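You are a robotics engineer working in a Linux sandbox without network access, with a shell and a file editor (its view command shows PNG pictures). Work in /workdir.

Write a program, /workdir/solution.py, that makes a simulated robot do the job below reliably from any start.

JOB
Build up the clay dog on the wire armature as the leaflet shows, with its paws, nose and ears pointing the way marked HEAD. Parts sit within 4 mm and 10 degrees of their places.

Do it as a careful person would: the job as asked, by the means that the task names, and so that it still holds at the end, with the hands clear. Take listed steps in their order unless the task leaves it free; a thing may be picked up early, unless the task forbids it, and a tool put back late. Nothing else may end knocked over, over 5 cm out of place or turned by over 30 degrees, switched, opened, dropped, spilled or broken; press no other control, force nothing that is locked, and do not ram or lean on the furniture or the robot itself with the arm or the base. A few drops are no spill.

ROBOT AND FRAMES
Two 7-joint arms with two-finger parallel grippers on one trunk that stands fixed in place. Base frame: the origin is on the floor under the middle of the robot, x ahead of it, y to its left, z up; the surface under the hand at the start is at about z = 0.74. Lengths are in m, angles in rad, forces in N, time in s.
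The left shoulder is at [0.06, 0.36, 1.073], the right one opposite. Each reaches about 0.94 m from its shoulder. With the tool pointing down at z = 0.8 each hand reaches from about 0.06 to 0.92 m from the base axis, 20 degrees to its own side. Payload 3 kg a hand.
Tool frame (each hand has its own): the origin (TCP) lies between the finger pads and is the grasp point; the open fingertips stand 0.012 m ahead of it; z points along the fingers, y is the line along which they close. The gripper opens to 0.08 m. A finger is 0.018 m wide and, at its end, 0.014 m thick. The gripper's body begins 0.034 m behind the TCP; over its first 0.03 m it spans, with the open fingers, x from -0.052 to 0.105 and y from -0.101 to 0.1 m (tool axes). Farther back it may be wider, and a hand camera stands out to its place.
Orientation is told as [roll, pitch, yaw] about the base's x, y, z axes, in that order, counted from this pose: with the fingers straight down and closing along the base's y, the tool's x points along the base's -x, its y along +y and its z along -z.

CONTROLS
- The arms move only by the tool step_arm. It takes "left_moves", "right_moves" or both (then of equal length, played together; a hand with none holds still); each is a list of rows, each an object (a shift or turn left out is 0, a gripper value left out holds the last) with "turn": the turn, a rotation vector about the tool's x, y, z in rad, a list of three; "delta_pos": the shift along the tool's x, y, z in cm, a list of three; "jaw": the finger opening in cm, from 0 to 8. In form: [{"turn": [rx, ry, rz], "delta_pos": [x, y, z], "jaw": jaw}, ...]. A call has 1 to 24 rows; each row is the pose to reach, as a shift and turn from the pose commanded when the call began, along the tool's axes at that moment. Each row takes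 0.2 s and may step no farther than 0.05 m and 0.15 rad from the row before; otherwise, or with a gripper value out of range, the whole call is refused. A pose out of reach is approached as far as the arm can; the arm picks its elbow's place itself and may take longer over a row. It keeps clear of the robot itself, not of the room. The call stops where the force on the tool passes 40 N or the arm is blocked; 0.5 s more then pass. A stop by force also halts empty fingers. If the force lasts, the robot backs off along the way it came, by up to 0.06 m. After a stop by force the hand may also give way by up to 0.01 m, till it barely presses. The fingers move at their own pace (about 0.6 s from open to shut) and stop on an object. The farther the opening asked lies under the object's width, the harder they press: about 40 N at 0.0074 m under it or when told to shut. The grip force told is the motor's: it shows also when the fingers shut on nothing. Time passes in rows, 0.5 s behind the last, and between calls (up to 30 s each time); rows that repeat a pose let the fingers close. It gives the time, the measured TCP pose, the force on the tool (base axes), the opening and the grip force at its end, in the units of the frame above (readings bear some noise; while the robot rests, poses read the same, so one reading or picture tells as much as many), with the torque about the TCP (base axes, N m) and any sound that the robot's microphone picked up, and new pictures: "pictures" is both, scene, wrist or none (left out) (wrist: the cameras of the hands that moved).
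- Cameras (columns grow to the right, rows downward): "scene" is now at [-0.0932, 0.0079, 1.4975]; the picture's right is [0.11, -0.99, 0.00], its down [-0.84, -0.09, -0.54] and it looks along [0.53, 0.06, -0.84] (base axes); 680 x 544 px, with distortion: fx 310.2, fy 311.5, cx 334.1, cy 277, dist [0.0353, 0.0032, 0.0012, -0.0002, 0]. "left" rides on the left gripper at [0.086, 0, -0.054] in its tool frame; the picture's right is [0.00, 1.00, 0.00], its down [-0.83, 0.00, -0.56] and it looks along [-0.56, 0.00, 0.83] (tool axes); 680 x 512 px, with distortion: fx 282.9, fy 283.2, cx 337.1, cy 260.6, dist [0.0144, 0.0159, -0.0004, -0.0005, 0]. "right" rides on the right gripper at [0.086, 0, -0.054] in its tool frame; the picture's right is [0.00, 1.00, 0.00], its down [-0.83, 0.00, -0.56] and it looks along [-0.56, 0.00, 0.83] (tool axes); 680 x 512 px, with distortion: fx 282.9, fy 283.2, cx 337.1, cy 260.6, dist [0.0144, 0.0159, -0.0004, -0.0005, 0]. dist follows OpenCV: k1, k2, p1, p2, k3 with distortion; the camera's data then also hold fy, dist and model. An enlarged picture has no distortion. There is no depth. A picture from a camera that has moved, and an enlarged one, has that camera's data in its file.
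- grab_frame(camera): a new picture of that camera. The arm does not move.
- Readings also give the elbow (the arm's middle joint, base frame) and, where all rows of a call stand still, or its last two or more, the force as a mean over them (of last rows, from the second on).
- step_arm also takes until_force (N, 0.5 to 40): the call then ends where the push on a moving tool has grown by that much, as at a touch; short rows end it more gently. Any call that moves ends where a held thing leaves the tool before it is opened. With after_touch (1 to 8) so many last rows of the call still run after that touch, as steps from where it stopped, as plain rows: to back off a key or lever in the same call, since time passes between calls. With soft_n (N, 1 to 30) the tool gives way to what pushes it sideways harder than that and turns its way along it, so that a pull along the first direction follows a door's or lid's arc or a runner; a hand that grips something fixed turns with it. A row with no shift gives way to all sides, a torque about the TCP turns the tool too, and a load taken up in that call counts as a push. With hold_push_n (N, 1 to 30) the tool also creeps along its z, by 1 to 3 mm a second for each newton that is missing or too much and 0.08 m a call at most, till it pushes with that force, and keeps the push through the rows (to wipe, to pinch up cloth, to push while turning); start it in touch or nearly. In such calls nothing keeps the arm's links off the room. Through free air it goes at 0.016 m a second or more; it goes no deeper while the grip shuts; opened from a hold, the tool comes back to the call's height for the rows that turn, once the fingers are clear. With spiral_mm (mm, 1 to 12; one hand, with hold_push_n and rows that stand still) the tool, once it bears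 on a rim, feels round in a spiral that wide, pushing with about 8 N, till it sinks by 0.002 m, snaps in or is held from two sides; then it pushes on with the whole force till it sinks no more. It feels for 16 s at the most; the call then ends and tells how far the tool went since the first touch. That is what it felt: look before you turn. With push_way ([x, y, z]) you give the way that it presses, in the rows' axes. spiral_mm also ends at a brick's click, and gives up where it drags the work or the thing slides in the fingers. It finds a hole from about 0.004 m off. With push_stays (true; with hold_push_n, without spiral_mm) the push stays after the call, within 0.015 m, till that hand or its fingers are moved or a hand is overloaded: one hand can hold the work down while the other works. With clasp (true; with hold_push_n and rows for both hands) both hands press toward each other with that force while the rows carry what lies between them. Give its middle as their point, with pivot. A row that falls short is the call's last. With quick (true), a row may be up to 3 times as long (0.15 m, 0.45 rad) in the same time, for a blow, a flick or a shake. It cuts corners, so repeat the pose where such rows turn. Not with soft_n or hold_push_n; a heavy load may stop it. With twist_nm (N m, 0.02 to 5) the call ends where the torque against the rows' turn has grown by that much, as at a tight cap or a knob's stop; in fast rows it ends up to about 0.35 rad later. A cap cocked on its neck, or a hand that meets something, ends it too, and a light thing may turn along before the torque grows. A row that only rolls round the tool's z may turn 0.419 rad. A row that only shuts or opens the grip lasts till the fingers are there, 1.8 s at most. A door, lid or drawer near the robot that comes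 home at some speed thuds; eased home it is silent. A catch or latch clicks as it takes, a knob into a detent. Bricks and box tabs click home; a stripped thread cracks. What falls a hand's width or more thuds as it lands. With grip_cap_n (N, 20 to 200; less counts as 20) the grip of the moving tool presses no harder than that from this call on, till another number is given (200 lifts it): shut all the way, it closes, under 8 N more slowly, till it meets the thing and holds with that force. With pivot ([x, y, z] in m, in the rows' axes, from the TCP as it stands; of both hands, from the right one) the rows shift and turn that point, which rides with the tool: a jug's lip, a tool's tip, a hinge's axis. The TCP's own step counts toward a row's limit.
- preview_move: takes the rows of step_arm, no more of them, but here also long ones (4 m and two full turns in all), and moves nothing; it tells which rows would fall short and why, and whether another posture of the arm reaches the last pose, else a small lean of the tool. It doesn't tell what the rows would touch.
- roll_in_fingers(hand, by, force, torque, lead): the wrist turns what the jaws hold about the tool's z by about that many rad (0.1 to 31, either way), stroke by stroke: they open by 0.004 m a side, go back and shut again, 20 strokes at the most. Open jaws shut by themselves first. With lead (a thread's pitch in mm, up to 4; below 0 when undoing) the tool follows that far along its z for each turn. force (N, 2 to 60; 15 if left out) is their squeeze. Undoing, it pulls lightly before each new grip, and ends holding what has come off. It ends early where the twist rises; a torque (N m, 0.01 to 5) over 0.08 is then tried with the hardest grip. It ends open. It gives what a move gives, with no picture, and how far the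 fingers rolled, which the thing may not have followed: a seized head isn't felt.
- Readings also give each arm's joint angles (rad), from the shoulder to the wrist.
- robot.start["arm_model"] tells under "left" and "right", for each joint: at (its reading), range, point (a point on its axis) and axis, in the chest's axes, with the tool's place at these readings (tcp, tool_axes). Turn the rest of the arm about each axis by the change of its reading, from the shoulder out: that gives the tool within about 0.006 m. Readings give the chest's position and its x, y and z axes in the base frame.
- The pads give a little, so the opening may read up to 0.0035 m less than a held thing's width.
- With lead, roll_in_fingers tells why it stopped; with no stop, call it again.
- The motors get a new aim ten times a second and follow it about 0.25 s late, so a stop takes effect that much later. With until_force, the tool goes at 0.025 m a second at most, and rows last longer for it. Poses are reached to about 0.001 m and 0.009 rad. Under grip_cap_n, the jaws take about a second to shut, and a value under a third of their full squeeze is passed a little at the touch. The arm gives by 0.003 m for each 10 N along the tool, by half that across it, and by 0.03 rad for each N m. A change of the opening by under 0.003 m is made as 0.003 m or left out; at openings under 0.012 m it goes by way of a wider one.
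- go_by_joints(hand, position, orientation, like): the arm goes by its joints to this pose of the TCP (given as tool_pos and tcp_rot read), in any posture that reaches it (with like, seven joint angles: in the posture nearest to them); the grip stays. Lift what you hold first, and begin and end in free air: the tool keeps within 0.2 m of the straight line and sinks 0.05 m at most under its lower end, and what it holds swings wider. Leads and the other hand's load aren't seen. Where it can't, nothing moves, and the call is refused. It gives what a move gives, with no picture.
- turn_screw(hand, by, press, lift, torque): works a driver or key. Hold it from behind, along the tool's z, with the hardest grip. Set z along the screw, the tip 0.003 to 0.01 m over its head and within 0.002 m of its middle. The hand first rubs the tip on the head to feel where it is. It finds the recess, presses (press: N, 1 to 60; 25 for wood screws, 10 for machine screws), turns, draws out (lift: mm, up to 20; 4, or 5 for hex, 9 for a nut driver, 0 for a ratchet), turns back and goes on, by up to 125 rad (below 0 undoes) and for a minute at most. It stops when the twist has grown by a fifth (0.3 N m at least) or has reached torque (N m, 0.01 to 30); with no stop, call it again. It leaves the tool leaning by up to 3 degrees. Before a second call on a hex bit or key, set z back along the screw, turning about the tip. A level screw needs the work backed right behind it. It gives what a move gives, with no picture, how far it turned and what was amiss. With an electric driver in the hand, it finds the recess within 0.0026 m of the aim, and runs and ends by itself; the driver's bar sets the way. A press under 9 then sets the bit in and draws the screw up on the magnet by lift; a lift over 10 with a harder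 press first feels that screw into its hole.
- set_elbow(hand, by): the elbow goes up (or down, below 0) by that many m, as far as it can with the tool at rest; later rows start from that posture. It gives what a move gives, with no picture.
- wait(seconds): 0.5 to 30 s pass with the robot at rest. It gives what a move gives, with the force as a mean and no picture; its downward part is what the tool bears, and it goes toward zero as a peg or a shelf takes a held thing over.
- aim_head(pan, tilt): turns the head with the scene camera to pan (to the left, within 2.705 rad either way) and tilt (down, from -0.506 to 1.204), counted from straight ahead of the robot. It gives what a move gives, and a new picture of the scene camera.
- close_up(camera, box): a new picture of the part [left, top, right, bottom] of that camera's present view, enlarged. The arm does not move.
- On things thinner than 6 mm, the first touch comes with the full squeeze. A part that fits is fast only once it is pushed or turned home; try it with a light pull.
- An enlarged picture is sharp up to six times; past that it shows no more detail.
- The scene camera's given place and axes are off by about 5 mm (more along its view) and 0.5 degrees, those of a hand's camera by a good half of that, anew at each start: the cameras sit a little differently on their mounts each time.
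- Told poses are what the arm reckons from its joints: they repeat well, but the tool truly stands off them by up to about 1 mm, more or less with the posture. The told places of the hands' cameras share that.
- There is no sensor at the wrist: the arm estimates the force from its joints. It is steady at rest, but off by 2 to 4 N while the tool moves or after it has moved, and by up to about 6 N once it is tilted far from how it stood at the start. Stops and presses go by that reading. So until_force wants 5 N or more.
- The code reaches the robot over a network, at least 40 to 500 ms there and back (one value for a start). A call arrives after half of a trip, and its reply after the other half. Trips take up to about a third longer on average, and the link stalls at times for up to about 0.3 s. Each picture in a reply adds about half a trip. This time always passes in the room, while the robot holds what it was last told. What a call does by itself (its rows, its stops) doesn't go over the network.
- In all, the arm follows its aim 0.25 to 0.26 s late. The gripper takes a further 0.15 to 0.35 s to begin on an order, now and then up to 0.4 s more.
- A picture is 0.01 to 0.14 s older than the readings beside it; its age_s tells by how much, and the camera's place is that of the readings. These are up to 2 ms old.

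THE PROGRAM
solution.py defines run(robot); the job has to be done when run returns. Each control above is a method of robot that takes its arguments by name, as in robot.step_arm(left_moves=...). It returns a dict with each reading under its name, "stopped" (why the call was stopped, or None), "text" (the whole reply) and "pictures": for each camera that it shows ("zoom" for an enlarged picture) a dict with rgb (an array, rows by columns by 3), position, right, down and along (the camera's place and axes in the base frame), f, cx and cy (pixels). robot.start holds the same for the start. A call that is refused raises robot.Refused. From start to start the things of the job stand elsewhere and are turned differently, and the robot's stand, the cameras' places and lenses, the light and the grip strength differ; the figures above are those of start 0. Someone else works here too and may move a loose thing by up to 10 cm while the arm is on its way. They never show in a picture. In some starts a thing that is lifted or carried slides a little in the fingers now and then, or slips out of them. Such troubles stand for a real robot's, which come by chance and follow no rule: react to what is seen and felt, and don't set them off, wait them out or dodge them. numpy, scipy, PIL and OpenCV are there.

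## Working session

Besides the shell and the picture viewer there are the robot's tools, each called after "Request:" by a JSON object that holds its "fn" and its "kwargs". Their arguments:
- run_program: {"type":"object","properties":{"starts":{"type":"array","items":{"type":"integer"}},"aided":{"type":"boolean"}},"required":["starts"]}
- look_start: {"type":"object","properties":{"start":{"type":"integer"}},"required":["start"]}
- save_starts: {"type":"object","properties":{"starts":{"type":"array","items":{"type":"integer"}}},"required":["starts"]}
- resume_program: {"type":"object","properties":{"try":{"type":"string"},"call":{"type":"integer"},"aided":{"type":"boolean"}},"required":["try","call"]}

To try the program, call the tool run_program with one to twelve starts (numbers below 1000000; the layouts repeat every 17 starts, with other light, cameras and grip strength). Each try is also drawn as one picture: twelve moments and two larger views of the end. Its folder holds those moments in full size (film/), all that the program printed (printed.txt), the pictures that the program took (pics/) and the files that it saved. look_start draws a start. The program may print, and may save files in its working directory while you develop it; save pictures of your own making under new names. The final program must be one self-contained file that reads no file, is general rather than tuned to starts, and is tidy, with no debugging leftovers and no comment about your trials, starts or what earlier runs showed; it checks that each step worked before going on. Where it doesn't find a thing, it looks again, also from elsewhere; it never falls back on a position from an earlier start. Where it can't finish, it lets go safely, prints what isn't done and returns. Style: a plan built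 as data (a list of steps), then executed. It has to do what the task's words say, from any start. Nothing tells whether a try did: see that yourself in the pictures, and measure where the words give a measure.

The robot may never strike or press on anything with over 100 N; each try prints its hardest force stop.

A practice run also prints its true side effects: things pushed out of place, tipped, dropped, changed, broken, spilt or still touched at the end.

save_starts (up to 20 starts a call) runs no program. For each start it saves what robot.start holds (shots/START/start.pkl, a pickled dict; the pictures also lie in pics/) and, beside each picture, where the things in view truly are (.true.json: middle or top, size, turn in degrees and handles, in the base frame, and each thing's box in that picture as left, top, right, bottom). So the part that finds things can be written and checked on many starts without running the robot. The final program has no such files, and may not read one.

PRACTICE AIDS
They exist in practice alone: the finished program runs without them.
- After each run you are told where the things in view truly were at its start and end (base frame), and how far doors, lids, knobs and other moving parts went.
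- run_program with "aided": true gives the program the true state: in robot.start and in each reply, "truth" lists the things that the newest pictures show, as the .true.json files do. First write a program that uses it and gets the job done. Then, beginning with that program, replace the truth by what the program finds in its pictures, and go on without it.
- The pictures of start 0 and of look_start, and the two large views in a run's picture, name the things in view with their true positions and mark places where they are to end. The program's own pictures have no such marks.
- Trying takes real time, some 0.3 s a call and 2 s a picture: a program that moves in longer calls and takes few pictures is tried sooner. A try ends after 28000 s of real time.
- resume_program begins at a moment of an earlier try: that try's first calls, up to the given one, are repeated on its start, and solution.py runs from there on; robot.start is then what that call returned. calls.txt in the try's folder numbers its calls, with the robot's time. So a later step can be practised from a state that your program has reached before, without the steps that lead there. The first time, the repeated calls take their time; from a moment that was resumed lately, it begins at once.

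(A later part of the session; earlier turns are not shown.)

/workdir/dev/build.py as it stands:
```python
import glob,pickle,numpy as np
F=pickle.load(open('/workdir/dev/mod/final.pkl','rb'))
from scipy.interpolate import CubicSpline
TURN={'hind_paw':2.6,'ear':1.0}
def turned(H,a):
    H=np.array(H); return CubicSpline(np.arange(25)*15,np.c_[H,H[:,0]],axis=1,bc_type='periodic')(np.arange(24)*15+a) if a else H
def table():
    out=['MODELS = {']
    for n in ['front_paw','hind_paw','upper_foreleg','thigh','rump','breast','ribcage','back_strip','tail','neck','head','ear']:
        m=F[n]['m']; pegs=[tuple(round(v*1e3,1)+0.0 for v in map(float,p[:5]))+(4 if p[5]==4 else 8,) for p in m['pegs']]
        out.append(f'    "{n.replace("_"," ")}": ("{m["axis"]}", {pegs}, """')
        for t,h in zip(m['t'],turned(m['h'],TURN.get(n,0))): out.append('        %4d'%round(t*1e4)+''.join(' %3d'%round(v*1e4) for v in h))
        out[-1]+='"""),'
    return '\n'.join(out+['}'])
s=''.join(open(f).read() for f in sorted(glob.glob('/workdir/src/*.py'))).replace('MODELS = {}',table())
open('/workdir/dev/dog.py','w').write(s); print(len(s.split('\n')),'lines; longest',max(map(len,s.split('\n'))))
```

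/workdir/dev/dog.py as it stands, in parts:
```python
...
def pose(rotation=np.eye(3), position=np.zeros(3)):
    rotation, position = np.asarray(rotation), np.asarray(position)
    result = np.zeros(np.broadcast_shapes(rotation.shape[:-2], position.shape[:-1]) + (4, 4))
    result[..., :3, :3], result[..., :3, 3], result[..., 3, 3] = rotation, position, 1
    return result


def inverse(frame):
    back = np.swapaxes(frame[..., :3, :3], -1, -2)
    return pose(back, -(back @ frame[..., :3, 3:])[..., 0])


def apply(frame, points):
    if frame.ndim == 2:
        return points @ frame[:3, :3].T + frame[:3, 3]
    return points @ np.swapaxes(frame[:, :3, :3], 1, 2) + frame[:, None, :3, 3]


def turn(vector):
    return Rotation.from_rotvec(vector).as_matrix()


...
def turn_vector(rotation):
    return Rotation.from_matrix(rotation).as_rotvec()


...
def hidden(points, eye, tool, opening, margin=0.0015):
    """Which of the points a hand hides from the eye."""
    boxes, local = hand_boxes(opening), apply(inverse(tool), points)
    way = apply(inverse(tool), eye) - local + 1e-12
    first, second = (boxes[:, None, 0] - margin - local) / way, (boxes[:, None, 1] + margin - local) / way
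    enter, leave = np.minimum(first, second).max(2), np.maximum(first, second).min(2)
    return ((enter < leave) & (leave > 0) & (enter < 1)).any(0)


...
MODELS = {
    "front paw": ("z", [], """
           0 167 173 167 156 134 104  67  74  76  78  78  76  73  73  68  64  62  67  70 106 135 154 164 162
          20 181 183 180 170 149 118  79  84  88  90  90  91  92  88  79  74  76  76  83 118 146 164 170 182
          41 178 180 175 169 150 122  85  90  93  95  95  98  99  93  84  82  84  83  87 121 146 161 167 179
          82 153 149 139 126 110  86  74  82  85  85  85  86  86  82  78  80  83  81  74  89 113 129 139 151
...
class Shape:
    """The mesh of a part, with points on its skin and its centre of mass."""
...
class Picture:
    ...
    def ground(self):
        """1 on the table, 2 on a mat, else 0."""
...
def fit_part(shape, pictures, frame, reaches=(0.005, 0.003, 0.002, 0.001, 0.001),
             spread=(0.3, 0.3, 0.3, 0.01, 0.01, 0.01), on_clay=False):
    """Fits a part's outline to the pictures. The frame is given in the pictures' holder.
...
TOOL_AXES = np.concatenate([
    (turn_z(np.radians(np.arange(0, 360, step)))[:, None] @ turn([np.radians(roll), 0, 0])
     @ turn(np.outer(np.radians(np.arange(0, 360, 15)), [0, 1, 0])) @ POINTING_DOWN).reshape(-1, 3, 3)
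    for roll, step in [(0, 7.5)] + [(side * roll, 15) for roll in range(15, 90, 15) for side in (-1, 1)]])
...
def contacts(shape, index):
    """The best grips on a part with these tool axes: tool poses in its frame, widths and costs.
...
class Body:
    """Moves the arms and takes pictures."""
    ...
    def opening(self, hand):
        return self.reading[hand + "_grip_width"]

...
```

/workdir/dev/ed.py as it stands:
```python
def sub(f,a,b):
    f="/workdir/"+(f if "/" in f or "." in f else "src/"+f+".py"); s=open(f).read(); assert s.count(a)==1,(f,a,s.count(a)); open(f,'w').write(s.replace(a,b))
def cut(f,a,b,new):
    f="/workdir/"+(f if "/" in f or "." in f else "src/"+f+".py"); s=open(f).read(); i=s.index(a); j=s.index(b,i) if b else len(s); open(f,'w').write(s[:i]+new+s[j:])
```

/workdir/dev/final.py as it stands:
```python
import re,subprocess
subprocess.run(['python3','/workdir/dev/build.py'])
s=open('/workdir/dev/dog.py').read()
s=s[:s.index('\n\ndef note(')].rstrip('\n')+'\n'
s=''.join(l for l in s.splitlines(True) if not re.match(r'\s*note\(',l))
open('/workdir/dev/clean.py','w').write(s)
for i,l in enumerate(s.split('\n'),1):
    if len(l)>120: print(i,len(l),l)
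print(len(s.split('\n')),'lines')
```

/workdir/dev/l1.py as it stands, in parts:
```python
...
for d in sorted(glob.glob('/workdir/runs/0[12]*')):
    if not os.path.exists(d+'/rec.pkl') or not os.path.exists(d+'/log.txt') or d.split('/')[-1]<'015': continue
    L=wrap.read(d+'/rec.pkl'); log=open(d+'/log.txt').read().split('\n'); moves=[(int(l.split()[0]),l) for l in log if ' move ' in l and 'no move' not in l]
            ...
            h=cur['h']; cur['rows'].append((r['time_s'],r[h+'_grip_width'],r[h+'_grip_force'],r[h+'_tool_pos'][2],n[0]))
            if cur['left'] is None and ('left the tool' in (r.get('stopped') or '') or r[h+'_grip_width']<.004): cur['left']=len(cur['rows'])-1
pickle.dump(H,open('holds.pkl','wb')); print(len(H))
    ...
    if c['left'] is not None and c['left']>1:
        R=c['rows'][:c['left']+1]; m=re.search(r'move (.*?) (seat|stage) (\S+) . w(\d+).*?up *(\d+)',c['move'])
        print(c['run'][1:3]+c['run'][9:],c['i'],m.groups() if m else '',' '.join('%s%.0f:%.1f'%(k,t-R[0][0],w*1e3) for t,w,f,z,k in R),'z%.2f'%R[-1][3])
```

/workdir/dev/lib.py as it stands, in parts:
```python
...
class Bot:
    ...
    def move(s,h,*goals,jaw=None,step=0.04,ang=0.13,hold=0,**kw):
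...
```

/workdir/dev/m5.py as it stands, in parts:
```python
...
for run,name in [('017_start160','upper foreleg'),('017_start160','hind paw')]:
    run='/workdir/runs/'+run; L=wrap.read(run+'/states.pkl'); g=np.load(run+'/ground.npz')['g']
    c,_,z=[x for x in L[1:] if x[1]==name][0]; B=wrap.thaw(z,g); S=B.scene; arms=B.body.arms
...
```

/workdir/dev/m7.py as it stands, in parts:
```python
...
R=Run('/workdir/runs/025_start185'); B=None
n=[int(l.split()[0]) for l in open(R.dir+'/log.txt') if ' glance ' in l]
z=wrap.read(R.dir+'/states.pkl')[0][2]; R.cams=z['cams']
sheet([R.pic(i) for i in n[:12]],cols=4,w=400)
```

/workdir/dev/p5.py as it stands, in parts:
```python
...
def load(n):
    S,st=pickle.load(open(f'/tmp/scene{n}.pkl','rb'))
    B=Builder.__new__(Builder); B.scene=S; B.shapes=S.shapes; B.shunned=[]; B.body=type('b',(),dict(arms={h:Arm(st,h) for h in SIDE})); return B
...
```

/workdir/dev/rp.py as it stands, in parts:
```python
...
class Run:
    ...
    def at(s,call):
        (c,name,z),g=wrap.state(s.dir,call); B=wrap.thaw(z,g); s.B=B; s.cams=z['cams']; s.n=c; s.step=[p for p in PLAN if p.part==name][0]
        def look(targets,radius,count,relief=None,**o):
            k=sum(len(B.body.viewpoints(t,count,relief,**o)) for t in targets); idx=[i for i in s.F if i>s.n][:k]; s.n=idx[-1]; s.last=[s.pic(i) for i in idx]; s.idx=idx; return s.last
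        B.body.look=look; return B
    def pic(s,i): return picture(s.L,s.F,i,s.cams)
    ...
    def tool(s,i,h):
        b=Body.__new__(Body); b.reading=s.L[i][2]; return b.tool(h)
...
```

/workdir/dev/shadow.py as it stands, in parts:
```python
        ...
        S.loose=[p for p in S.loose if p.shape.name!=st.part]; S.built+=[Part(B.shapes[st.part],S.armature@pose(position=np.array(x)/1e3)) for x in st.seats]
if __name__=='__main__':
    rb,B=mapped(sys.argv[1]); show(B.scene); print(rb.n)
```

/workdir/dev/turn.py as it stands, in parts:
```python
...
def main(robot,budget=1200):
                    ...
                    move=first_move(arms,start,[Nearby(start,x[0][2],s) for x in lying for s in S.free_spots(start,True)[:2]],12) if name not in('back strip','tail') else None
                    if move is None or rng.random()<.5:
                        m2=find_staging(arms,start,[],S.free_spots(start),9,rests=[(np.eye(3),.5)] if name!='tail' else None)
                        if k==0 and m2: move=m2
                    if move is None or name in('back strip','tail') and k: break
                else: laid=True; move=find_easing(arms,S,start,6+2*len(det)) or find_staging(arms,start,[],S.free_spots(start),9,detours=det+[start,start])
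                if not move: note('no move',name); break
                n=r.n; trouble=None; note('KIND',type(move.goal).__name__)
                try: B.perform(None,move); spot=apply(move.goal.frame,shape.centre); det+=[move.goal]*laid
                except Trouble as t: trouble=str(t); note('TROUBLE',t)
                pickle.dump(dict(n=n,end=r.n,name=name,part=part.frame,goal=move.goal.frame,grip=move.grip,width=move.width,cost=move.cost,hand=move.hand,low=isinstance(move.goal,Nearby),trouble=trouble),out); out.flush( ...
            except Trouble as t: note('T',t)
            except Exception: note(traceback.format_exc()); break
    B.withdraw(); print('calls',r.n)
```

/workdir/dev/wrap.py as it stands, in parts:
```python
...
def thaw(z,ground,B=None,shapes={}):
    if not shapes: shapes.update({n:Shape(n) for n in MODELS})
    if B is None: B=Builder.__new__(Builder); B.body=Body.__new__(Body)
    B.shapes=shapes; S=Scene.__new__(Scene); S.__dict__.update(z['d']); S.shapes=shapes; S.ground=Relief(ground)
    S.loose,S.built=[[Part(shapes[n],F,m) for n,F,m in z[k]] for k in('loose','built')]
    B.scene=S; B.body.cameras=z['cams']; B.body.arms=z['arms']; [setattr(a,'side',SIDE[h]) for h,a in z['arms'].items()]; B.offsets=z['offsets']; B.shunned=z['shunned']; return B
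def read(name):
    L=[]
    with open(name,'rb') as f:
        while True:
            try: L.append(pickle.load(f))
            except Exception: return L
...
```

View /workdir/v/a.png

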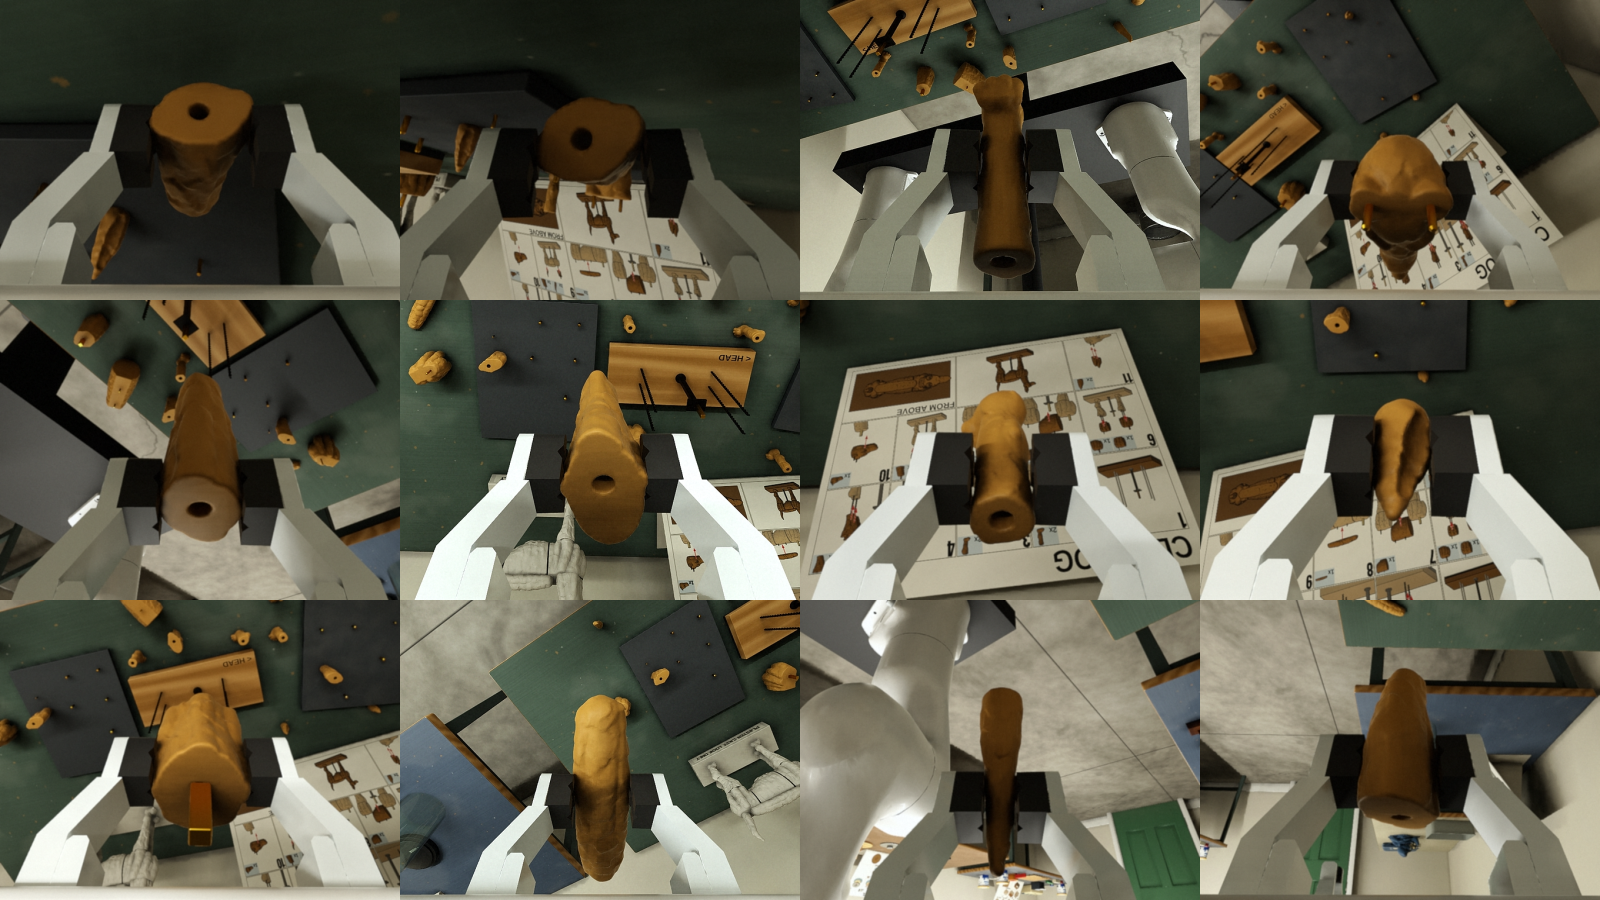

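```bash
cd /workdir/dev; export OMP_NUM_THREADS=1 OPENBLAS_NUM_THREADS=1; grep -l "no longer where" ../runs/*/log.txt ../runs/*/printed.txt | head; python3 - <<'EOF'
from ed import *
sub('a_head','((enter < leave) & (leave > 0) & (enter < 1)).any(0)','((enter < leave) & (leave > 0) & (leave < 1)).any(0)')
sub('dev/turn.py','det+=[move.goal]*laid','det+=[move.goal]*int(laid)')
EOF
python3 final.py; cat > m8.py <<'EOF'
from rp import *
import pickle
out=[]
for d in sorted(glob.glob('/workdir/runs/025_start*')):
    R=Run(d); z=wrap.read(d+'/states.pkl'); R.cams=z[0][2]['cams']; g=np.load(d+'/ground.npz')['g']; B=wrap.thaw(z[0][2],g)
    lines=[l.rstrip().split(' ',3) for l in open(d+'/log.txt') if l[0].isdigit()]
    for k,l in enumerate(lines):
        if len(l)<4 or not l[3].startswith('glance'): continue
        n=int(l[0]); name=l[3][7:l[3].index('[')-1]; st=[s for s in z if s[0]<n][-1]
        mv=[x for x in lines[:k] if x[3].startswith('move')][-1]; gr=[x for x in lines[:k] if x[3].startswith('grasp')][-1]; ng=int(gr[0])
        h=R.L[n][1]['camera']; tool=R.tool(n-1,h); at=R.tool(ng,h)
        six_=np.array(eval(gr[3][gr[3].index('['):])); planned=at@inverse(pose(turn(np.radians(six_[:3])),six_[3:]/1e3)); planned=pose(position=st[2]['offsets'][h])@planned
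        F=min([F for nm,F,m in st[2]['loose'] if nm==name],key=lambda F:np.linalg.norm(apply(F,B.shapes[name].centre)-planned[:3,3]))
        grip=inverse(F)@planned; nxt=lines[k+1][3]; ref=None
        if nxt.startswith('measure'): ref=np.array(eval(nxt[nxt.index('['):nxt.index(']')+1]))
        p=R.pic(n); p.holder=tool; p.screen=(tool,R.L[n-1][2][h+'_grip_width']); a=gr[3].split()
        out.append(dict(run=d[-3:],n=n,name=name,grip=grip,ref=ref,pic=p,d=float(a[2])-float(a[1]),move=mv[3],down=-tool[2,:3]))
pickle.dump(out,open('ses/glances.pkl','wb')); print(len(out))
EOF
python3 m8.py; cat > m9.py <<'EOF'
from rp import *
import pickle,dog
np.set_printoptions(precision=1,suppress=True,linewidth=200)
G=pickle.load(open('ses/glances.pkl','rb')); shapes={n:Shape(n) for n in MODELS}
def change(shape,grip,true):
    D=inverse(true)@grip; return np.r_[np.degrees(turn_vector(D[:3,:3])),D[:3,3]*1e3]
if __name__=='__main__':
  E=[]
  for g in G:
    sh=shapes[g['name']]; held=inverse(g['grip']); p=g['pic']
    q=fit_part(sh,[p],held); a=change(sh,g['grip'],inverse(q.frame))
    if g['ref'] is None: print(g['run'],g['n'],g['name'],'LOW',a,'%.2f'%q.match,'d%.1f'%g['d']); continue
    b=change(sh,g['grip'],inverse(held@pose(turn(np.radians(g['ref'][:3])),g['ref'][3:]/1e3))); E.append(a-b)
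    if np.abs((a-b)[3:]).max()>2 or np.abs(b[3:]).max()>2.5 or q.match<.5: print(g['run'],g['n'],g['name'],a,'%.2f'%q.match,'ref',b)
  E=np.array(E); print(len(E),E.mean(0),E.std(0),np.percentile(np.abs(E),90,axis=0))
EOF
python3 m9.py
```

```text
../runs/016_start141/log.txt
../runs/016_start141/printed.txt
2034 lines; longest 127
1795 121                     move = move or find_staging(arms, start, goals, scene.free_spots(start), limit, depth, None, detours)
2022 lines
95
160 245 hind paw LOW [ 1.  -0.5  0.5 -2.4  0.8  0.6] 0.82 d-1.5
160 326 hind paw LOW [ 3.3  1.4  0.9 -0.3  1.3 -0.2] 0.95 d-1.3
160 468 upper foreleg LOW [-2.2 -0.2  3.2 -0.5 -0.9 -1.1] 0.86 d-2.1
162 204 thigh LOW [-0.8 -2.2  4.4  5.3 -2.6  0.9] -0.33 d-4.9
162 239 thigh LOW [-11.   -8.9   4.    9.8 -11.    1. ] -0.51 d-4.9
162 397 thigh LOW [ 0.5 -0.2  1.3  1.1  0.3  0.2] 0.89 d0.2
162 493 upper foreleg LOW [-1.1  0.4  0.   0.4 -0.1 -0.1] 0.89 d-1.6
162 638 upper foreleg LOW [-0.5 -0.   0.8 -0.9  0.2 -0.3] 0.82 d-1.2
171 203 upper foreleg LOW [-5.3 -0.1  0.3 -0.6  0.1 -0.4] 0.93 d-1.7
171 237 upper foreleg LOW [  0.7 -10.7  -0.5  -0.8   1.1  -0.1] 0.70 d-1.5
171 724 thigh [ 2.2  2.1  1.7 -0.8  0.3  0.3] 0.86 ref [ 0.7  1.   4.3  2.3 -0.4  0.7]
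172 260 upper foreleg LOW [ 5.9  5.6  4.1 -0.6  2.  -1. ] 0.96 d-1.1
172 340 upper foreleg LOW [0.4 1.1 1.5 0.4 0.8 0.7] 0.98 d-1.6
172 438 head [-0.3  0.5  0.4  0.4  1.3  0.8] 0.92 ref [-0.7  2.2  2.8 -2.1  0.4  0.9]
172 624 ear [-2.5  2.5  9.4 -2.3 -0.   2. ] 0.56 ref [-0.  -0.9  0.2 -0.  -0.1  0.6]
172 671 neck [ 0.6 -0.9  2.3  1.7 -0.1 -1. ] 0.44 ref [ 0.1 -0.7  1.9  1.6 -0.3 -0.1]
175 246 thigh LOW [ 1.7 -0.  -0.5  0.9  1.3  0. ] 0.97 d0.0
175 369 thigh LOW [-4.6  2.6  0.6  2.7  0.6 -3.7] 0.88 d0.9
175 500 thigh LOW [ 0.3  0.3 -0.1 -0.2  1.8 -0.6] 0.91 d0.0
178 204 head LOW [ 0.4 -0.5  1.  -0.8  1.5 -0.1] 0.89 d0.6
178 254 hind paw LOW [-0.9  2.1  2.  -0.2  0.8  0.9] 0.75 d-0.5
178 360 thigh LOW [ 1.1 -0.  -0.  -0.4  0.8  0.4] 0.62 d-0.3
178 471 thigh LOW [ 1.2  1.7  1.3 -0.1  0.3  0.7] 0.96 d-1.1
178 617 neck LOW [-2.4  0.1 -1.6 -0.1 -0.5  0.6] 0.64 d-1.5
181 199 thigh LOW [ 1.9 -3.1  1.1  0.2  0.7  0.9] 0.67 d-0.8
181 260 thigh LOW [ 1.9  1.  -0.8 -0.2  0.   0.7] 0.97 d1.0
181 595 neck LOW [ 2.4  0.8  0.3 -1.3  0.6  0.5] 0.80 d-0.5
185 202 upper foreleg LOW [ 0.2  1.3  1.7  0.   1.3 -1.9] 0.96 d-2.0
185 236 upper foreleg LOW [ -5.1  12.7 -19.1  -4.7   1.7   3.4] 0.46 d-1.6
185 381 upper foreleg [ 0.5  0.3  2.2 -1.   0.3  0.3] 0.42 ref [-0.8 -0.2 -4.6 -1.5  0.4 -0.2]
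185 427 thigh [ 1.6 -2.1  3.4  2.4  0.6 -0.7] 0.71 ref [ 0.9 -0.   0.6  0.3 -0.1  0.5]
185 474 front paw [ 1.2  1.8 -2.3 -2.5  1.1  0.4] 0.85 ref [ 1.4  0.6 -2.7 -0.3 -0.3 -0.9]
70 [ 0.2 -0.1  0.   0.2  0.4 -0.3] [0.7 1.1 2.1 0.9 0.6 0.6] [1.3 1.7 2.9 1.3 1.1 1. ]
```

```bash
cd /workdir/dev; export OMP_NUM_THREADS=1 OPENBLAS_NUM_THREADS=1; cat l1.py | head -40; cat > n2.py <<'EOF'
from rp import *
import pickle
out=[]; shapes={n:Shape(n) for n in MODELS}
for d in sorted(glob.glob('/workdir/runs/01[5-8]_start*')+glob.glob('/workdir/runs/025_start*')):
    if not os.path.exists(d+'/states.pkl'): continue
    L=wrap.read(d+'/rec.pkl'); z=wrap.read(d+'/states.pkl')
    def tool(i,h):
        b=Body.__new__(Body); b.reading=L[i][2]; return b.tool(h)
    lines=[l.rstrip().split(' ',3) for l in open(d+'/log.txt') if l[0].isdigit()]; lines=[l for l in lines if len(l)==4]
    for k,l in enumerate(lines):
        if not l[3].startswith('grasp'): continue
        mv=lines[k-1][3]
        if not mv.startswith('move'): continue
        rest=[]
        for x in lines[k+1:]:
            if x[3].startswith(('ATTEMPT','move','SEEN')): break
            rest.append(x[3])
        me=[x for x in rest if x.startswith('measure')]
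        if not me: continue
        name=re.match(r'move (.*?) (seat|stage) ',mv)[1]; h={'l':'left','r':'right'}[re.search(r' ([lr]) w\d',mv)[1]]; ng=int(l[0]); st=[s for s in z if s[0]<ng][-1]
        s6=np.array(eval(l[3][l[3].index('['):])); planned=pose(position=st[2]['offsets'][h])@tool(ng,h)@inverse(pose(turn(np.radians(s6[:3])),s6[3:]/1e3))
        c=[F for nm,F,m in st[2]['loose'] if nm==name]
        if not c: continue
        F=min(c,key=lambda F:np.linalg.norm(apply(F,shapes[name].centre)-planned[:3,3])); grip=inverse(F)@planned
        ref=np.array(eval(me[0][me[0].index('['):me[0].index(']')+1])); true=inverse(inverse(grip)@pose(turn(np.radians(ref[:3])),ref[3:]/1e3))
        a=l[3].split(); out.append(dict(run=d[-12:],n=ng,name=name,grip=grip,true=true,down=-planned[2,:3],w=float(a[1]),d=float(a[2])-float(a[1]),match=float(me[0].split()[-1]),bad=[x[:60] for x in rest if x.startswith(('PRINT','TROUBLE')) or 'THUD' in x or 'left the' in x],mv=mv))
pickle.dump(out,open('ses/held.pkl','wb')); print(len(out))
np.set_printoptions(precision=1,suppress=True,linewidth=200)
S=[]
for g in out:
    D=inverse(g['true'])@g['grip']; S.append([D[:3,3]@g['down']*1e3,np.linalg.norm(D[::2,3][:2])*1e3,np.degrees(np.linalg.norm(turn_vector(D[:3,:3])))])
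S=np.array(S); print(np.histogram(S[:,0],[-9,-3,-2,-1,0,1,2,2.5,3,4,5,7,30])); print(np.histogram(S[:,1],[0,1,2,2.5,3,3.5,4,5,7,30])); print(np.histogram(S[:,2],[0,3,6,9,12,15,20,30,180]))
for g,s in zip(out,S):
    if s[1]>3 or s[2]>12 or g['bad']: print(g['run'][-7:],g['n'],g['name'],s,'d%.1f m%.2f'%(g['d'],g['match']),g['mv'].split(' | ')[0][-16:],g['bad'][-1:] )
EOF
python3 n2.py
```

```text
"""opening over time for each hold"""
from rp import *
import os
H=[]
for d in sorted(glob.glob('/workdir/runs/0[12]*')):
    if not os.path.exists(d+'/rec.pkl') or not os.path.exists(d+'/log.txt') or d.split('/')[-1]<'015': continue
    L=wrap.read(d+'/rec.pkl'); log=open(d+'/log.txt').read().split('\n'); moves=[(int(l.split()[0]),l) for l in log if ' move ' in l and 'no move' not in l]
    cur=None
    for i,(n,kw,r) in enumerate(L):
        if isinstance(r,str) or 'time_s' not in r or 'left_grip_width' not in r: continue
        if n=='step_arm' and 'grip_cap_n' in kw:
            h='left' if 'left_moves' in kw else 'right'; jaw=kw[h+'_moves'][0]['jaw']
            if cur: H.append(cur); cur=None
            if jaw==0:
                m=[l for k,l in moves if k<=i]; cur=dict(run=d[-12:],i=i,h=h,rows=[],move=m[-1] if m else '',left=None)
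        if cur:
            h=cur['h']; cur['rows'].append((r['time_s'],r[h+'_grip_width'],r[h+'_grip_force'],r[h+'_tool_pos'][2],n[0]))
            if cur['left'] is None and ('left the tool' in (r.get('stopped') or '') or r[h+'_grip_width']<.004): cur['left']=len(cur['rows'])-1
pickle.dump(H,open('holds.pkl','wb')); print(len(H))
for c in H:
    if c['left'] is not None and c['left']>1:
        R=c['rows'][:c['left']+1]; m=re.search(r'move (.*?) (seat|stage) (\S+) . w(\d+).*?up *(\d+)',c['move'])
        print(c['run'][1:3]+c['run'][9:],c['i'],m.groups() if m else '',' '.join('%s%.0f:%.1f'%(k,t-R[0][0],w*1e3) for t,w,f,z,k in R),'z%.2f'%R[-1][3])Traceback (most recent call last):
  File "/workdir/dev/n2.py", line 5, in <module>
    if not os.path.exists(d+'/states.pkl'): continue
           ^^
NameError: name 'os' is not defined. Did you forget to import 'os'?
```

```bash
cd /workdir/dev; export OMP_NUM_THREADS=1 OPENBLAS_NUM_THREADS=1; sed -i 's/^import pickle$/import pickle,os/' n2.py; python3 n2.py 2>&1 | cut -c1-170
```

```text
710
(array([  2,   1,  13, 185, 350, 133,  13,   3,   3,   5,   1,   1]), array([-9. , -3. , -2. , -1. ,  0. ,  1. ,  2. ,  2.5,  3. ,  4. ,  5. ,  7. , 30. ]))
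(array([351, 290,  43,   8,   3,   4,   6,   4,   1]), array([ 0. ,  1. ,  2. ,  2.5,  3. ,  3.5,  4. ,  5. ,  7. , 30. ]))
(array([588,  80,  16,   6,   3,   5,   3,   9]), array([  0,   3,   6,   9,  12,  15,  20,  30, 180]))
tart119 216 front paw [0.9 1.1 0.7] d-0.5 m0.90 w seat 4.2 l w17 ['PRINT Trying again, as the front paw sits badly in the finge']
tart119 275 front paw [0.9 1.2 0.6] d-0.5 m0.90 w seat 4.2 l w17 ['PRINT Trying again, as the front paw sits badly in the finge']
tart122 987 thigh [0.1 3.2 7.4] d-3.0 m0.94 h seat 4.6 r w28 []
tart122 1246 back strip [4.2 4.2 7.6] d-2.3 m0.91 p seat 4.3 r w28 ['PRINT Trying again, as the back strip sits badly in the fing']
tart122 1291 back strip [ 0.3  6.5 11.7] d-1.5 m0.85 p seat 3.6 r w25 []
tart122 1354 tail [3.2 3.5 4.4] d0.4 m0.94 l seat 1.0 r w11 []
tart122 1629 ear [0.2 0.4 2.9] d-1.2 m0.98 r seat 1.9 r w16 ['PRINT The dog is built.']
tart124 275 front paw [ 2.9  2.8 13.6] d-2.3 m0.91  stage 7.0 l w17 []
tart127 281 front paw [0.8 1.8 1.3] d-0.5 m0.90 w seat 5.7 l w17 ['PRINT Trying again, as the front paw sits badly in the finge']
tart127 921 breast [0.5 0.5 0.6] d0.8 m0.80 t seat 3.4 l w49 ['PRINT Trying again, as the left hand did not get there: stop']
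tart130 244 front paw [-3.2  3.5  1.9] d-0.7 m0.89 w seat 5.0 r w17 []
tart131 365 hind paw [0.2 0.2 1.1] d-1.2 m0.88 w seat 5.5 r w25 ['PRINT Trying again, as the hind paw sits badly in the finger']
tart131 615 upper foreleg [0.  1.1 1.4] d-0.7 m0.96 g seat 2.8 l w21 ['PRINT Trying again, as the upper foreleg sits badly in the f']
tart131 1140 back strip [0.5 0.6 1.4] d-1.2 m0.88 p seat 1.2 r w27 ['PRINT Trying again, as the back strip is not seen on its sea']
tart136 363 hind paw [-2.6  3.8  1.2] d-0.8 m0.84 w seat 4.8 l w25 []
tart136 1115 back strip [  1.1   2.2 179.4] d-1.3 m0.71 p seat 1.4 r w27 ['PRINT Trying again, as the back strip sits badly in the fing']
tart136 1663 ear [0.2 1.3 4.2] d-1.0 m0.96 r seat 1.3 r w15 ['PRINT The dog is built.']
tart137 215 front paw [2.1 4.2 5. ] d-0.7 m0.92 w seat 4.4 l w16 []
tart137 1657 ear [1.  1.3 1.6] d-1.1 m0.99 r seat 1.6 r w15 ['PRINT The dog is built.']
tart140 1192 back strip [  0.    0.3 179.3] d-1.1 m0.76 p seat 1.2 r w27 ['PRINT Trying again, as the back strip sits badly in the fing']
tart140 1254 back strip [  1.4   1.7 179.9] d-1.1 m0.77 p seat 5.2 r w27 ['PRINT Trying again, as the back strip sits badly in the fing']
tart140 1362 back strip [  0.5   1.2 179.6] d-1.1 m0.73 p seat 1.7 r w27 ['PRINT Trying again, as the back strip sits badly in the fing']
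tart141 1358 back strip [  0.    1.9 179.5] d-1.1 m0.66 p seat 1.3 r w27 ['PRINT Trying again, as the back strip sits badly in the fing']
tart141 1760 ear [0.5 0.5 1. ] d-1.2 m0.93 r seat 2.1 r w16 ['PRINT The dog is built.']
tart144 1671 head [0.4 0.9 1.5] d-0.1 m0.80  stage 3.8 r w38 ['PRINT Stopped, as the head could not be put on. Not done: he']
tart147 833 thigh [ 2.2  2.2 16.5] d-2.2 m0.85 h seat 8.5 r w38 []
tart147 1028 breast [-0.3  0.8  0.9] d2.5 m0.91 t seat 4.7 l w47 ['  STOP step_arm stopped in row 1 (left hand): the held thing']
tart147 1178 back strip [  0.6   2.5 179.2] d-1.0 m0.61 p seat 1.1 r w27 ['PRINT Trying again, as the back strip sits badly in the fing']
tart147 1673 ear [-0.3  0.3  1. ] d-1.1 m0.98 r seat 7.7 l w16 ['PRINT The dog is built.']
tart148 1019 back strip [  0.2   0.3 179.8] d-1.2 m0.48 p seat 1.1 r w27 ['PRINT Trying again, as the back strip is not seen in the fin']
tart148 1081 back strip [-0.1  1.9  0.5] d-1.2 m0.48 p seat 1.1 r w27 ['PRINT Trying again, as the back strip is not seen in the fin']
tart148 1143 back strip [0.6 1.  0.3] d-1.2 m0.49 p seat 1.1 r w27 ['PRINT Trying again, as the back strip is not seen in the fin']
tart148 1205 back strip [0.6 1.1 0.5] d-1.2 m0.48 p seat 1.1 r w27 ['PRINT Trying again, as the back strip is not seen in the fin']
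tart148 1267 back strip [0.4 0.4 0.4] d-1.2 m0.49 p seat 1.1 r w27 ['PRINT Trying again, as the back strip is not seen in the fin']
tart148 1329 back strip [0.7 0.7 0.6] d-1.2 m0.49 p seat 1.1 r w27 ['PRINT Trying again, as the back strip is not seen in the fin']
tart148 1773 ear [0.5 0.5 0.4] d-1.0 m0.97 r seat 1.7 l w15 ['PRINT The dog is built.']
tart155 554 upper foreleg [ 3.1  5.3 16.9] d-1.9 m0.97 stage 10.2 l w24 []
tart155 615 upper foreleg [ 4.2  4.8 19.7] d-1.8 m0.95  seat 13.5 r w24 []
tart155 1472 ear [0.2 1.1 2.1] d-1.0 m0.96 r seat 1.2 r w15 ['PRINT The dog is built.']
tart156 1073 back strip [1.  1.3 5.7] d-2.1 m0.62 p seat 5.1 r w28 ['PRINT Trying again, as the back strip is not seen on its sea']
tart159 471 hind paw [-1.2  1.2 13. ] d-0.2 m0.92  stage 2.5 l w16 []
tart159 1436 ear [-1.2  1.2  8.2] d-0.9 m0.98 r seat 7.3 r w15 ['PRINT The dog is built.']
tart160 1747 ear [1.8 2.  1.7] d-0.8 m0.99 r seat 1.9 r w15 ['PRINT The dog is built.']
tart162 1742 ear [-0.3  0.9  0.9] d-0.9 m0.93 r seat 1.5 l w15 ['PRINT The dog is built.']
tart163 1468 ear [-0.1  0.3 31.5] d-1.0 m0.86 r seat 1.6 r w15 ['PRINT Trying again, as the ear sits badly in the fingers.']
tart163 1532 ear [ 0.   1.  10.5] d-1.1 m0.88 r seat 1.9 l w15 ['PRINT The dog is built.']
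tart166 980 rump [0.8 2.2 2.6] d0.1 m0.83 p seat 1.1 r w49 ['PRINT Trying again, as the rump sits badly in the fingers.']
tart166 1142 breast [4.5 4.6 1.9] d-0.5 m0.78 t seat 4.3 r w62 []
tart166 1639 ear [-0.2  0.9  1.7] d-1.0 m0.96 r seat 1.6 l w15 ['PRINT The dog is built.']
tart167 1322 ear [0.8 0.8 0.7] d-1.0 m0.98 r seat 1.5 r w15 ['PRINT The dog is built.']
tart168 629 upper foreleg [-0.4  1.   7.7] d-2.0 m0.95  stage 7.9 l w31 ['PRINT Trying again, as the upper foreleg sits badly in the f']
tart169 756 thigh [-0.9  3.8  7.9] d-1.5 m0.90 stage 17.9 l w33 []
tart169 1552 ear [0.1 0.5 3.4] d-0.9 m0.92 r seat 1.3 r w15 ['PRINT The dog is built.']
tart170 2495 ear [ 2.2  1.8 16.8] d-2.2 m0.97  seat 21.0 r w15 ['PRINT Trying again, as the ear sits badly in the fingers.']
tart170 2755 ear [1.2 1.4 1.6] d-1.2 m0.97  stage 3.3 r w15 ['PRINT Stopped, as the ear could not be put on. Not done: ear']
tart171 1538 ear [ 0.4  0.9 20.8] d-1.1 m0.97 r seat 1.4 r w15 ['PRINT Trying again, as the ear sits badly in the fingers.']
tart171 1713 ear [ 0.4  0.5 13.9] d-1.2 m0.96 r seat 2.1 r w16 ['PRINT The dog is built.']
tart172 387 front paw [ 0.7  1.2 11.3] d-0.3 m0.89 w seat 4.3 l w17 ['PRINT Trying again, as the front paw sits badly in the finge']
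tart172 676 upper foreleg [ 2.5  4.  17.6] d-1.6 m0.97 stage 10.3 l w24 ['PRINT Trying again, as the upper foreleg sits badly in the f']
tart172 736 upper foreleg [ 9.9 10.2 28.4] d-4.2 m0.92  stage 6.9 r w26 []
tart172 797 upper foreleg [ 4.2  6.8 32.2] d0.2 m0.96 g seat 8.5 l w23 []
tart172 1859 ear [1.2 1.5 2.3] d-0.8 m0.98 r seat 1.6 r w15 ['PRINT The dog is built.']
tart173 1480 ear [0.2 0.3 4.6] d-1.0 m0.98 r seat 1.5 r w15 ['PRINT The dog is built.']
tart174 1490 ear [1.  1.1 2.9] d-1.0 m0.99 r seat 2.6 l w15 ['PRINT The dog is built.']
tart175 513 hind paw [-3.8  3.8  3.2] d-1.4 m0.90  stage 8.2 l w25 []
tart175 1662 ear [1.5 1.5 2.2] d-1.2 m0.93 r seat 2.3 r w16 ['PRINT The dog is built.']
tart178 458 hind paw [1.2 1.3 0.5] d-0.9 m0.87 w seat 6.0 r w25 ['  STOP step_arm None THUD']
tart178 1189 tail [4.2 4.3 3.5] d0.2 m0.96 l seat 1.0 r w11 []
tart178 1469 ear [0.7 1.1 1.3] d-0.9 m0.98 r seat 1.7 r w15 ['PRINT The dog is built.']
tart181 1479 ear [0.5 0.8 2.7] d-1.1 m0.98 r seat 8.8 l w11 ['PRINT The dog is built.']
tart182 1453 ear [ 1.3  1.3 10.3] d-1.0 m0.90 r seat 1.2 r w15 ['PRINT The dog is built.']
tart185 769 upper foreleg [-0.   2.1 25.2] d-3.1 m0.96  seat 10.0 r w22 []
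tart185 1108 breast [5.4 5.5 3. ] d0.4 m0.77 t seat 3.6 r w50 []
tart185 1366 neck [3.7 3.7 5.3] d-0.8 m0.88 k seat 1.2 l w33 ['PRINT Trying again, as the left hand did not get there: out ']
tart185 1644 ear [0.2 1.4 4.5] d-1.5 m0.98  seat 11.3 l w11 ['PRINT The dog is built.']
tart171 562 neck [-0.5  0.8  0.7] d-0.5 m0.96  stage 1.3 l w33 ['TROUBLE the left hand did not get there: out of reach']
```

```bash
cd /workdir/dev; export OMP_NUM_THREADS=1 OPENBLAS_NUM_THREADS=1; cat > n3.py <<'EOF'
from rp import *
import pickle
np.set_printoptions(precision=1,suppress=True,linewidth=200)
out=pickle.load(open('ses/held.pkl','rb')); shapes={n:Shape(n) for n in MODELS}
def cost(shape,grip,at):
    points,_,costs=contacts(shape,int((TOOL_AXES*grip[:3,:3]).sum((1,2)).argmax()))
    near=np.linalg.norm(((points-at)@grip[:3,:3])[:,::2],axis=1)<.0022
    return costs[near].min() if near.any() else np.inf
C=[]
for g in out:
    D=inverse(g['true'])@g['grip']; s=np.array([D[:3,3]@g['down']*1e3,np.linalg.norm(D[::2,3][:2])*1e3,np.degrees(np.linalg.norm(turn_vector(D[:3,:3])))])
    if s[2]>90: continue
    sh=shapes[g['name']]; c0=cost(sh,g['grip'],g['grip'][:3,3]); c1=cost(sh,g['grip'],g['true'][:3,3]); C.append(c1-c0)
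    if s[1]>3 or c1-c0>3: print(g['run'][-7:],g['n'],g['name'],s,'%.1f %.1f'%(c0,c1))
for name in shapes:
    G=[g for g in out if g['name']==name and g['grip'][2,2]<-.4][:25]; r=[]
    for g in G: r.append([cost(shapes[name],g['grip'],g['grip'][:3,3]-g['grip'][:3,:3]@g['down']*k/1e3) for k in range(7)])
    print(name,np.median(r,0),np.isinf(r).mean(0))
EOF
python3 n3.py 2>&1 | cut -c1-170
```

```text
tart119 447 front paw [1.3 1.3 1.3] 2.3 24.3
tart119 995 thigh [1.8 2.2 0.8] 4.7 135.0
tart122 987 thigh [0.1 3.2 7.4] 25.8 inf
tart122 1246 back strip [4.2 4.2 7.6] 3.4 15.1
tart122 1291 back strip [ 0.3  6.5 11.7] inf inf
tart122 1354 tail [3.2 3.5 4.4] 0.9 1.4
tart124 462 hind paw [0.7 1.1 3.4] 2.9 11.0
tart130 244 front paw [-3.2  3.5  1.9] inf inf
tart136 363 hind paw [-2.6  3.8  1.2] 2.0 1.9
tart137 215 front paw [2.1 4.2 5. ] 1.3 1.7
tart141 320 front paw [0.7 0.7 2.3] 2.6 24.3
tart144 1265 head [-0.2  0.6  2. ] 1.7 17.5
tart144 1536 head [1.  0.9 1.8] 4.3 18.4
tart155 554 upper foreleg [ 3.1  5.3 16.9] 11.8 23.6
tart155 615 upper foreleg [ 4.2  4.8 19.7] inf inf
tart162 896 thigh [0.7 1.2 0.6] 5.2 16.1
tart166 1142 breast [4.5 4.6 1.9] 4.8 6.0
tart169 756 thigh [-0.9  3.8  7.9] 28.5 29.3
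tart170 1073 back strip [2.  2.  0.5] 0.9 10.1
tart170 2193 ear [0.9 1.  1.1] 1.5 6.9
tart172 676 upper foreleg [ 2.5  4.  17.6] 11.8 23.6
tart172 736 upper foreleg [ 9.9 10.2 28.4] inf inf
tart172 797 upper foreleg [ 4.2  6.8 32.2] 10.5 12.6
tart175 320 front paw [1.1 1.1 0.8] 2.6 24.3
tart175 513 hind paw [-3.8  3.8  3.2] inf 23.8
tart178 1189 tail [4.2 4.3 3.5] 0.9 1.4
tart181 710 thigh [2.4 2.5 1.5] 5.9 10.1
tart182 394 hind paw [0.5 2.2 1. ] 2.6 9.4
tart182 542 upper foreleg [2.2 2.2 1.6] 1.7 10.9
tart182 1167 neck [1.6 1.8 3.7] 2.9 6.6
tart182 1232 head [0.8 2.8 5. ] 2.1 6.4
tart185 1108 breast [5.4 5.5 3. ] 3.6 11.1
tart185 1366 neck [3.7 3.7 5.3] 0.7 0.8
tart160 276 hind paw [0.8 2.2 5.3] 2.8 inf
front paw [1.5 1.5 1.5 2.2 2.4 2.4 2.4] [0.  0.  0.  0.  0.  0.1 0.2]
hind paw [2.6 2.6 2.7 4.3 4.3 4.3 7.4] [0.1 0.1 0.1 0.1 0.1 0.1 0.1]
upper foreleg [ 1.7  1.7  1.7  3.6  3.6 10.7 49. ] [0.  0.  0.  0.  0.  0.  0.1]
thigh [  4.5   4.5   4.5  10.1  18.8  48.  134.3] [0.  0.  0.  0.  0.  0.1 0.2]
rump [1.  1.  1.  1.3 1.3 1.4 1.9] [0. 0. 0. 0. 0. 0. 0.]
breast [2.  2.  2.4 2.4 2.7 3.  4.8] [0. 0. 0. 0. 0. 0. 0.]
ribcage [1.3 1.3 1.3 2.1 2.4 2.6 3.1] [0.1 0.1 0.1 0.1 0.1 0.1 0.1]
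back strip [ 0.9  0.9  2.2 10.1 10.1 10.3  inf] [0.  0.  0.  0.1 0.2 0.5 1. ]
tail [0.9 0.9 0.9 1.4 1.4 1.4 1.9] [0. 0. 0. 0. 0. 0. 0.]
neck [0.9 0.9 0.9 1.1 1.1 1.1 1.3] [0. 0. 0. 0. 0. 0. 0.]
head [2.8 2.8 2.8 5.2 5.2 5.2 5.2] [0.  0.  0.  0.  0.  0.  0.3]
ear [1.3 1.3 1.7 2.3 2.3 4.7 5.6] [0.1 0.1 0.1 0.1 0.1 0.1 0.1]
```

```bash
cd /workdir/dev; export OMP_NUM_THREADS=1 OPENBLAS_NUM_THREADS=1; cat > n4.py <<'EOF'
from rp import *
import pickle
np.set_printoptions(precision=1,suppress=True,linewidth=200)
out=pickle.load(open('ses/held.pkl','rb')); sh=Shape('back strip'); K=sh.skin
print(K.min(0)*1e3,K.max(0)*1e3,sh.centre*1e3)
for x in (-.02,0,.02):
    m=np.abs(K[:,0]-sh.centre[0]-x)<.006; print(x,[(z,round(1e3*np.ptp(K[m&(np.abs(K[:,2]*1e3-z)<1),1]),1)) for z in range(1,17,2) if (m&(np.abs(K[:,2]*1e3-z)<1)).any()])
for g in out:
    if g['name']=='back strip' and g['run'][:3] in('018','025','017'): print(g['run'][-3:],(apply(g['grip'],np.array([0,0,.012]))*1e3),(apply(g['true'],np.array([0,0,.012]))*1e3)[2].round(1),g['mv'][16:].replace('  ',' ')[:130])
EOF
python3 n4.py 2>&1 | cut -c1-190 | head -32
```

```text
[-53.8 -13.5  -0. ] [53.6 13.4 14.7] [-0.  -0.1  6.1]
-0.02 [(1, np.float64(22.9)), (3, np.float64(24.6)), (5, np.float64(26.1)), (7, np.float64(26.3)), (9, np.float64(24.8)), (11, np.float64(21.7)), (13, np.float64(15.5)), (15, np.float64(1.5)
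0 [(1, np.float64(23.2)), (3, np.float64(24.8)), (5, np.float64(26.4)), (7, np.float64(26.6)), (9, np.float64(25.5)), (11, np.float64(23.5)), (13, np.float64(16.9)), (15, np.float64(4.6))]
0.02 [(1, np.float64(23.4)), (3, np.float64(24.8)), (5, np.float64(26.6)), (7, np.float64(25.9)), (9, np.float64(24.4)), (11, np.float64(21.5)), (13, np.float64(16.0)), (15, np.float64(6.1))
155 [-3.5  0.5  6.5] 7.3 seat 15.3 l w26 | (0.299 -0.217) up 9 tilt-15 roll +6 az 122 c0.0 drop0 | (0.499 0.036) up 0 tilt-15 roll+15 az -90 c0.0 drop0
156 [-8.8 -0.4  2.7] 3.6 seat 5.1 r w28 | (0.716 -0.253) up 1 tilt -0 roll +1 az -12 c0.0 drop0 | (0.549 -0.064) up 0 tilt +0 roll +0 az -83 c0.0 drop0
159 [-0.3  0.2  2.7] 3.3 seat 2.1 r w27 | (0.553 -0.401) up 5 tilt +0 roll -5 az-172 c0.0 drop0 | (0.450 -0.064) up 0 tilt +0 roll +0 az 91 c0.0 drop0
160 [-0.5  0.2  2.8] 3.5 seat 1.7 r w27 | (0.513 -0.094) up 3 tilt +0 roll +3 az -18 c0.0 drop0 | (0.448 0.085) up 0 tilt +0 roll +0 az 90 c0.0 drop0
162 [35.2  0.1  4.4] 4.7 stage 5.2 r w25 | (0.688 0.031) up 0 tilt+15 roll +0 az -37 c0.0 drop0 | (0.715 -0.010) up 0 tilt+15 roll +0 az -37 c0.0 drop0
162 [32.1  0.7  4.9] 5.2 seat 3.5 r w26 | (0.715 -0.011) up 0 tilt-15 roll +0 az 142 c0.0 drop0 | (0.549 0.035) up 0 tilt-15 roll +0 az 90 c0.0 drop0
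163 [-6.   0.7  6.8] 6.4 seat 5.9 r w27 | (0.718 -0.318) up 2 tilt+30 roll +2 az 133 c0.0 drop0 | (0.549 -0.014) up 0 tilt+30 roll +0 az -83 c0.0 drop0
166 [3.3 0.4 6.4] 7.1 seat 6.1 r w27 | (0.411 -0.342) up 3 tilt-15 roll -3 az-146 c0.7 drop0 | (0.498 0.086) up 0 tilt-15 roll +0 az 90 c0.0 drop0
167 [32.2 -0.1  4.6] 5.9 seat 4.2 r w26 | (0.700 -0.198) up 11 tilt -7 roll +8 az  9 c0.7 drop0 | (0.549 0.036) up 0 tilt-15 roll +0 az 90 c0.0 drop0
169 [-16.2  -0.2   6.8] 8.4 seat 6.3 r w27 | (0.560 -0.271) up 6 tilt+15 roll +6 az  8 c0.7 drop0 | (0.550 0.035) up 0 tilt+15 roll +0 az 89 c0.0 drop0
170 [ 0.  -0.1  3. ] 5.0 seat 1.5 r w27 | (0.585 -0.364) up 0 tilt +0 roll -0 az -68 c0.0 drop0 | (0.501 -0.014) up 0 tilt +0 roll +0 az 91 c0.0 drop0
171 [-0.4  0.2  4.9] 4.6 seat 3.4 l w27 | (0.649 -0.099) up 2 tilt-15 roll -2 az-114 c0.0 drop0 | (0.500 -0.013) up 0 tilt-15 roll +0 az -87 c0.0 drop0
172 [-3.9  0.7  6.7] 6.9 seat 15.2 l w26 | (0.299 -0.216) up 10 tilt-15 roll +5 az 122 c0.0 drop0 | (0.500 0.036) up 0 tilt-15 roll+15 az -90 c0.0 drop0
173 [ 64.1 -46.3   4.7] 6.6 seat 6.9 r w27 | (0.693 -0.196) up 0 tilt+15 roll +0 az -14 c0.0 drop0 | (0.550 -0.064) up 0 tilt+15 roll +0 az -83 c0.0 drop0
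174 [-21.6   0.3   2.9] 4.5 seat 2.1 r w26 | (0.656 -0.344) up 3 tilt +0 roll +3 az -19 c0.0 drop0 | (0.500 -0.014) up 0 tilt +0 roll +0 az 90 c0.0 drop0
175 [-0.1  0.1  2.6] 2.9 seat 1.3 r w27 | (0.677 -0.304) up 5 tilt +0 roll +5 az -9 c0.0 drop0 | (0.549 0.085) up 0 tilt +0 roll +0 az 90 c0.0 drop0
178 [-11.7   4.8  -0.5] 1.5 seat 14.1 r w23 | (0.677 -0.047) up 3 tilt-15 roll -2 az-141 c0.0 drop0 | (0.501 0.035) up 0 tilt-15 roll +0 az 89 c0.0 drop0
181 [-0.7 -2.   2.4] 2.1 seat 1.2 r w27 | (0.659 -0.318) up 0 tilt +0 roll -0 az 103 c0.0 drop0 | (0.650 0.036) up 0 tilt +0 roll +0 az 89 c0.0 drop0
182 [-0.2 -0.2  1.8] 1.9 seat 1.1 r w27 | (0.699 -0.315) up 0 tilt +0 roll +0 az 106 c0.0 drop0 | (0.602 -0.013) up 0 tilt +0 roll +0 az 90 c0.0 drop0
185 [2.1 0.3 4.4] 4.3 seat 2.6 r w27 | (0.440 -0.437) up 1 tilt+15 roll +1 az -32 c0.0 drop0 | (0.549 -0.013) up 0 tilt+15 roll +0 az 89 c0.0 drop0
160 [-17.8  -0.2   2.7] 3.2 stage 3.4 l w27 | (0.513 -0.094) up 2 tilt -0 roll -2 az 162 c0.0 drop0 | (0.460 0.330) up 0 tilt +0 roll +0 az -18 c0.0 drop0
178 [4.5 0.2 2.8] 3.0 stage 3.0 r w27 | (0.629 -0.083) up 7 tilt+21 roll -4 az 49 c0.0 drop0 | (0.545 -0.490) up 0 tilt+15 roll +0 az 94 c0.3 drop1
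181 [-0.4  0.   2.7] 3.4 stage 1.2 r w27 | (0.662 -0.318) up 0 tilt +0 roll -0 az 109 c0.0 drop0 | (0.670 -0.270) up 0 tilt +0 roll +0 az 109 c0.0 drop0
185 [-13.4  -0.    5.8] 6.5 stage 4.2 r w27 | (0.441 -0.437) up 2 tilt+15 roll +2 az -32 c0.0 drop0 | (0.405 -0.505) up 0 tilt+15 roll +0 az -32 c0.0 drop0
```

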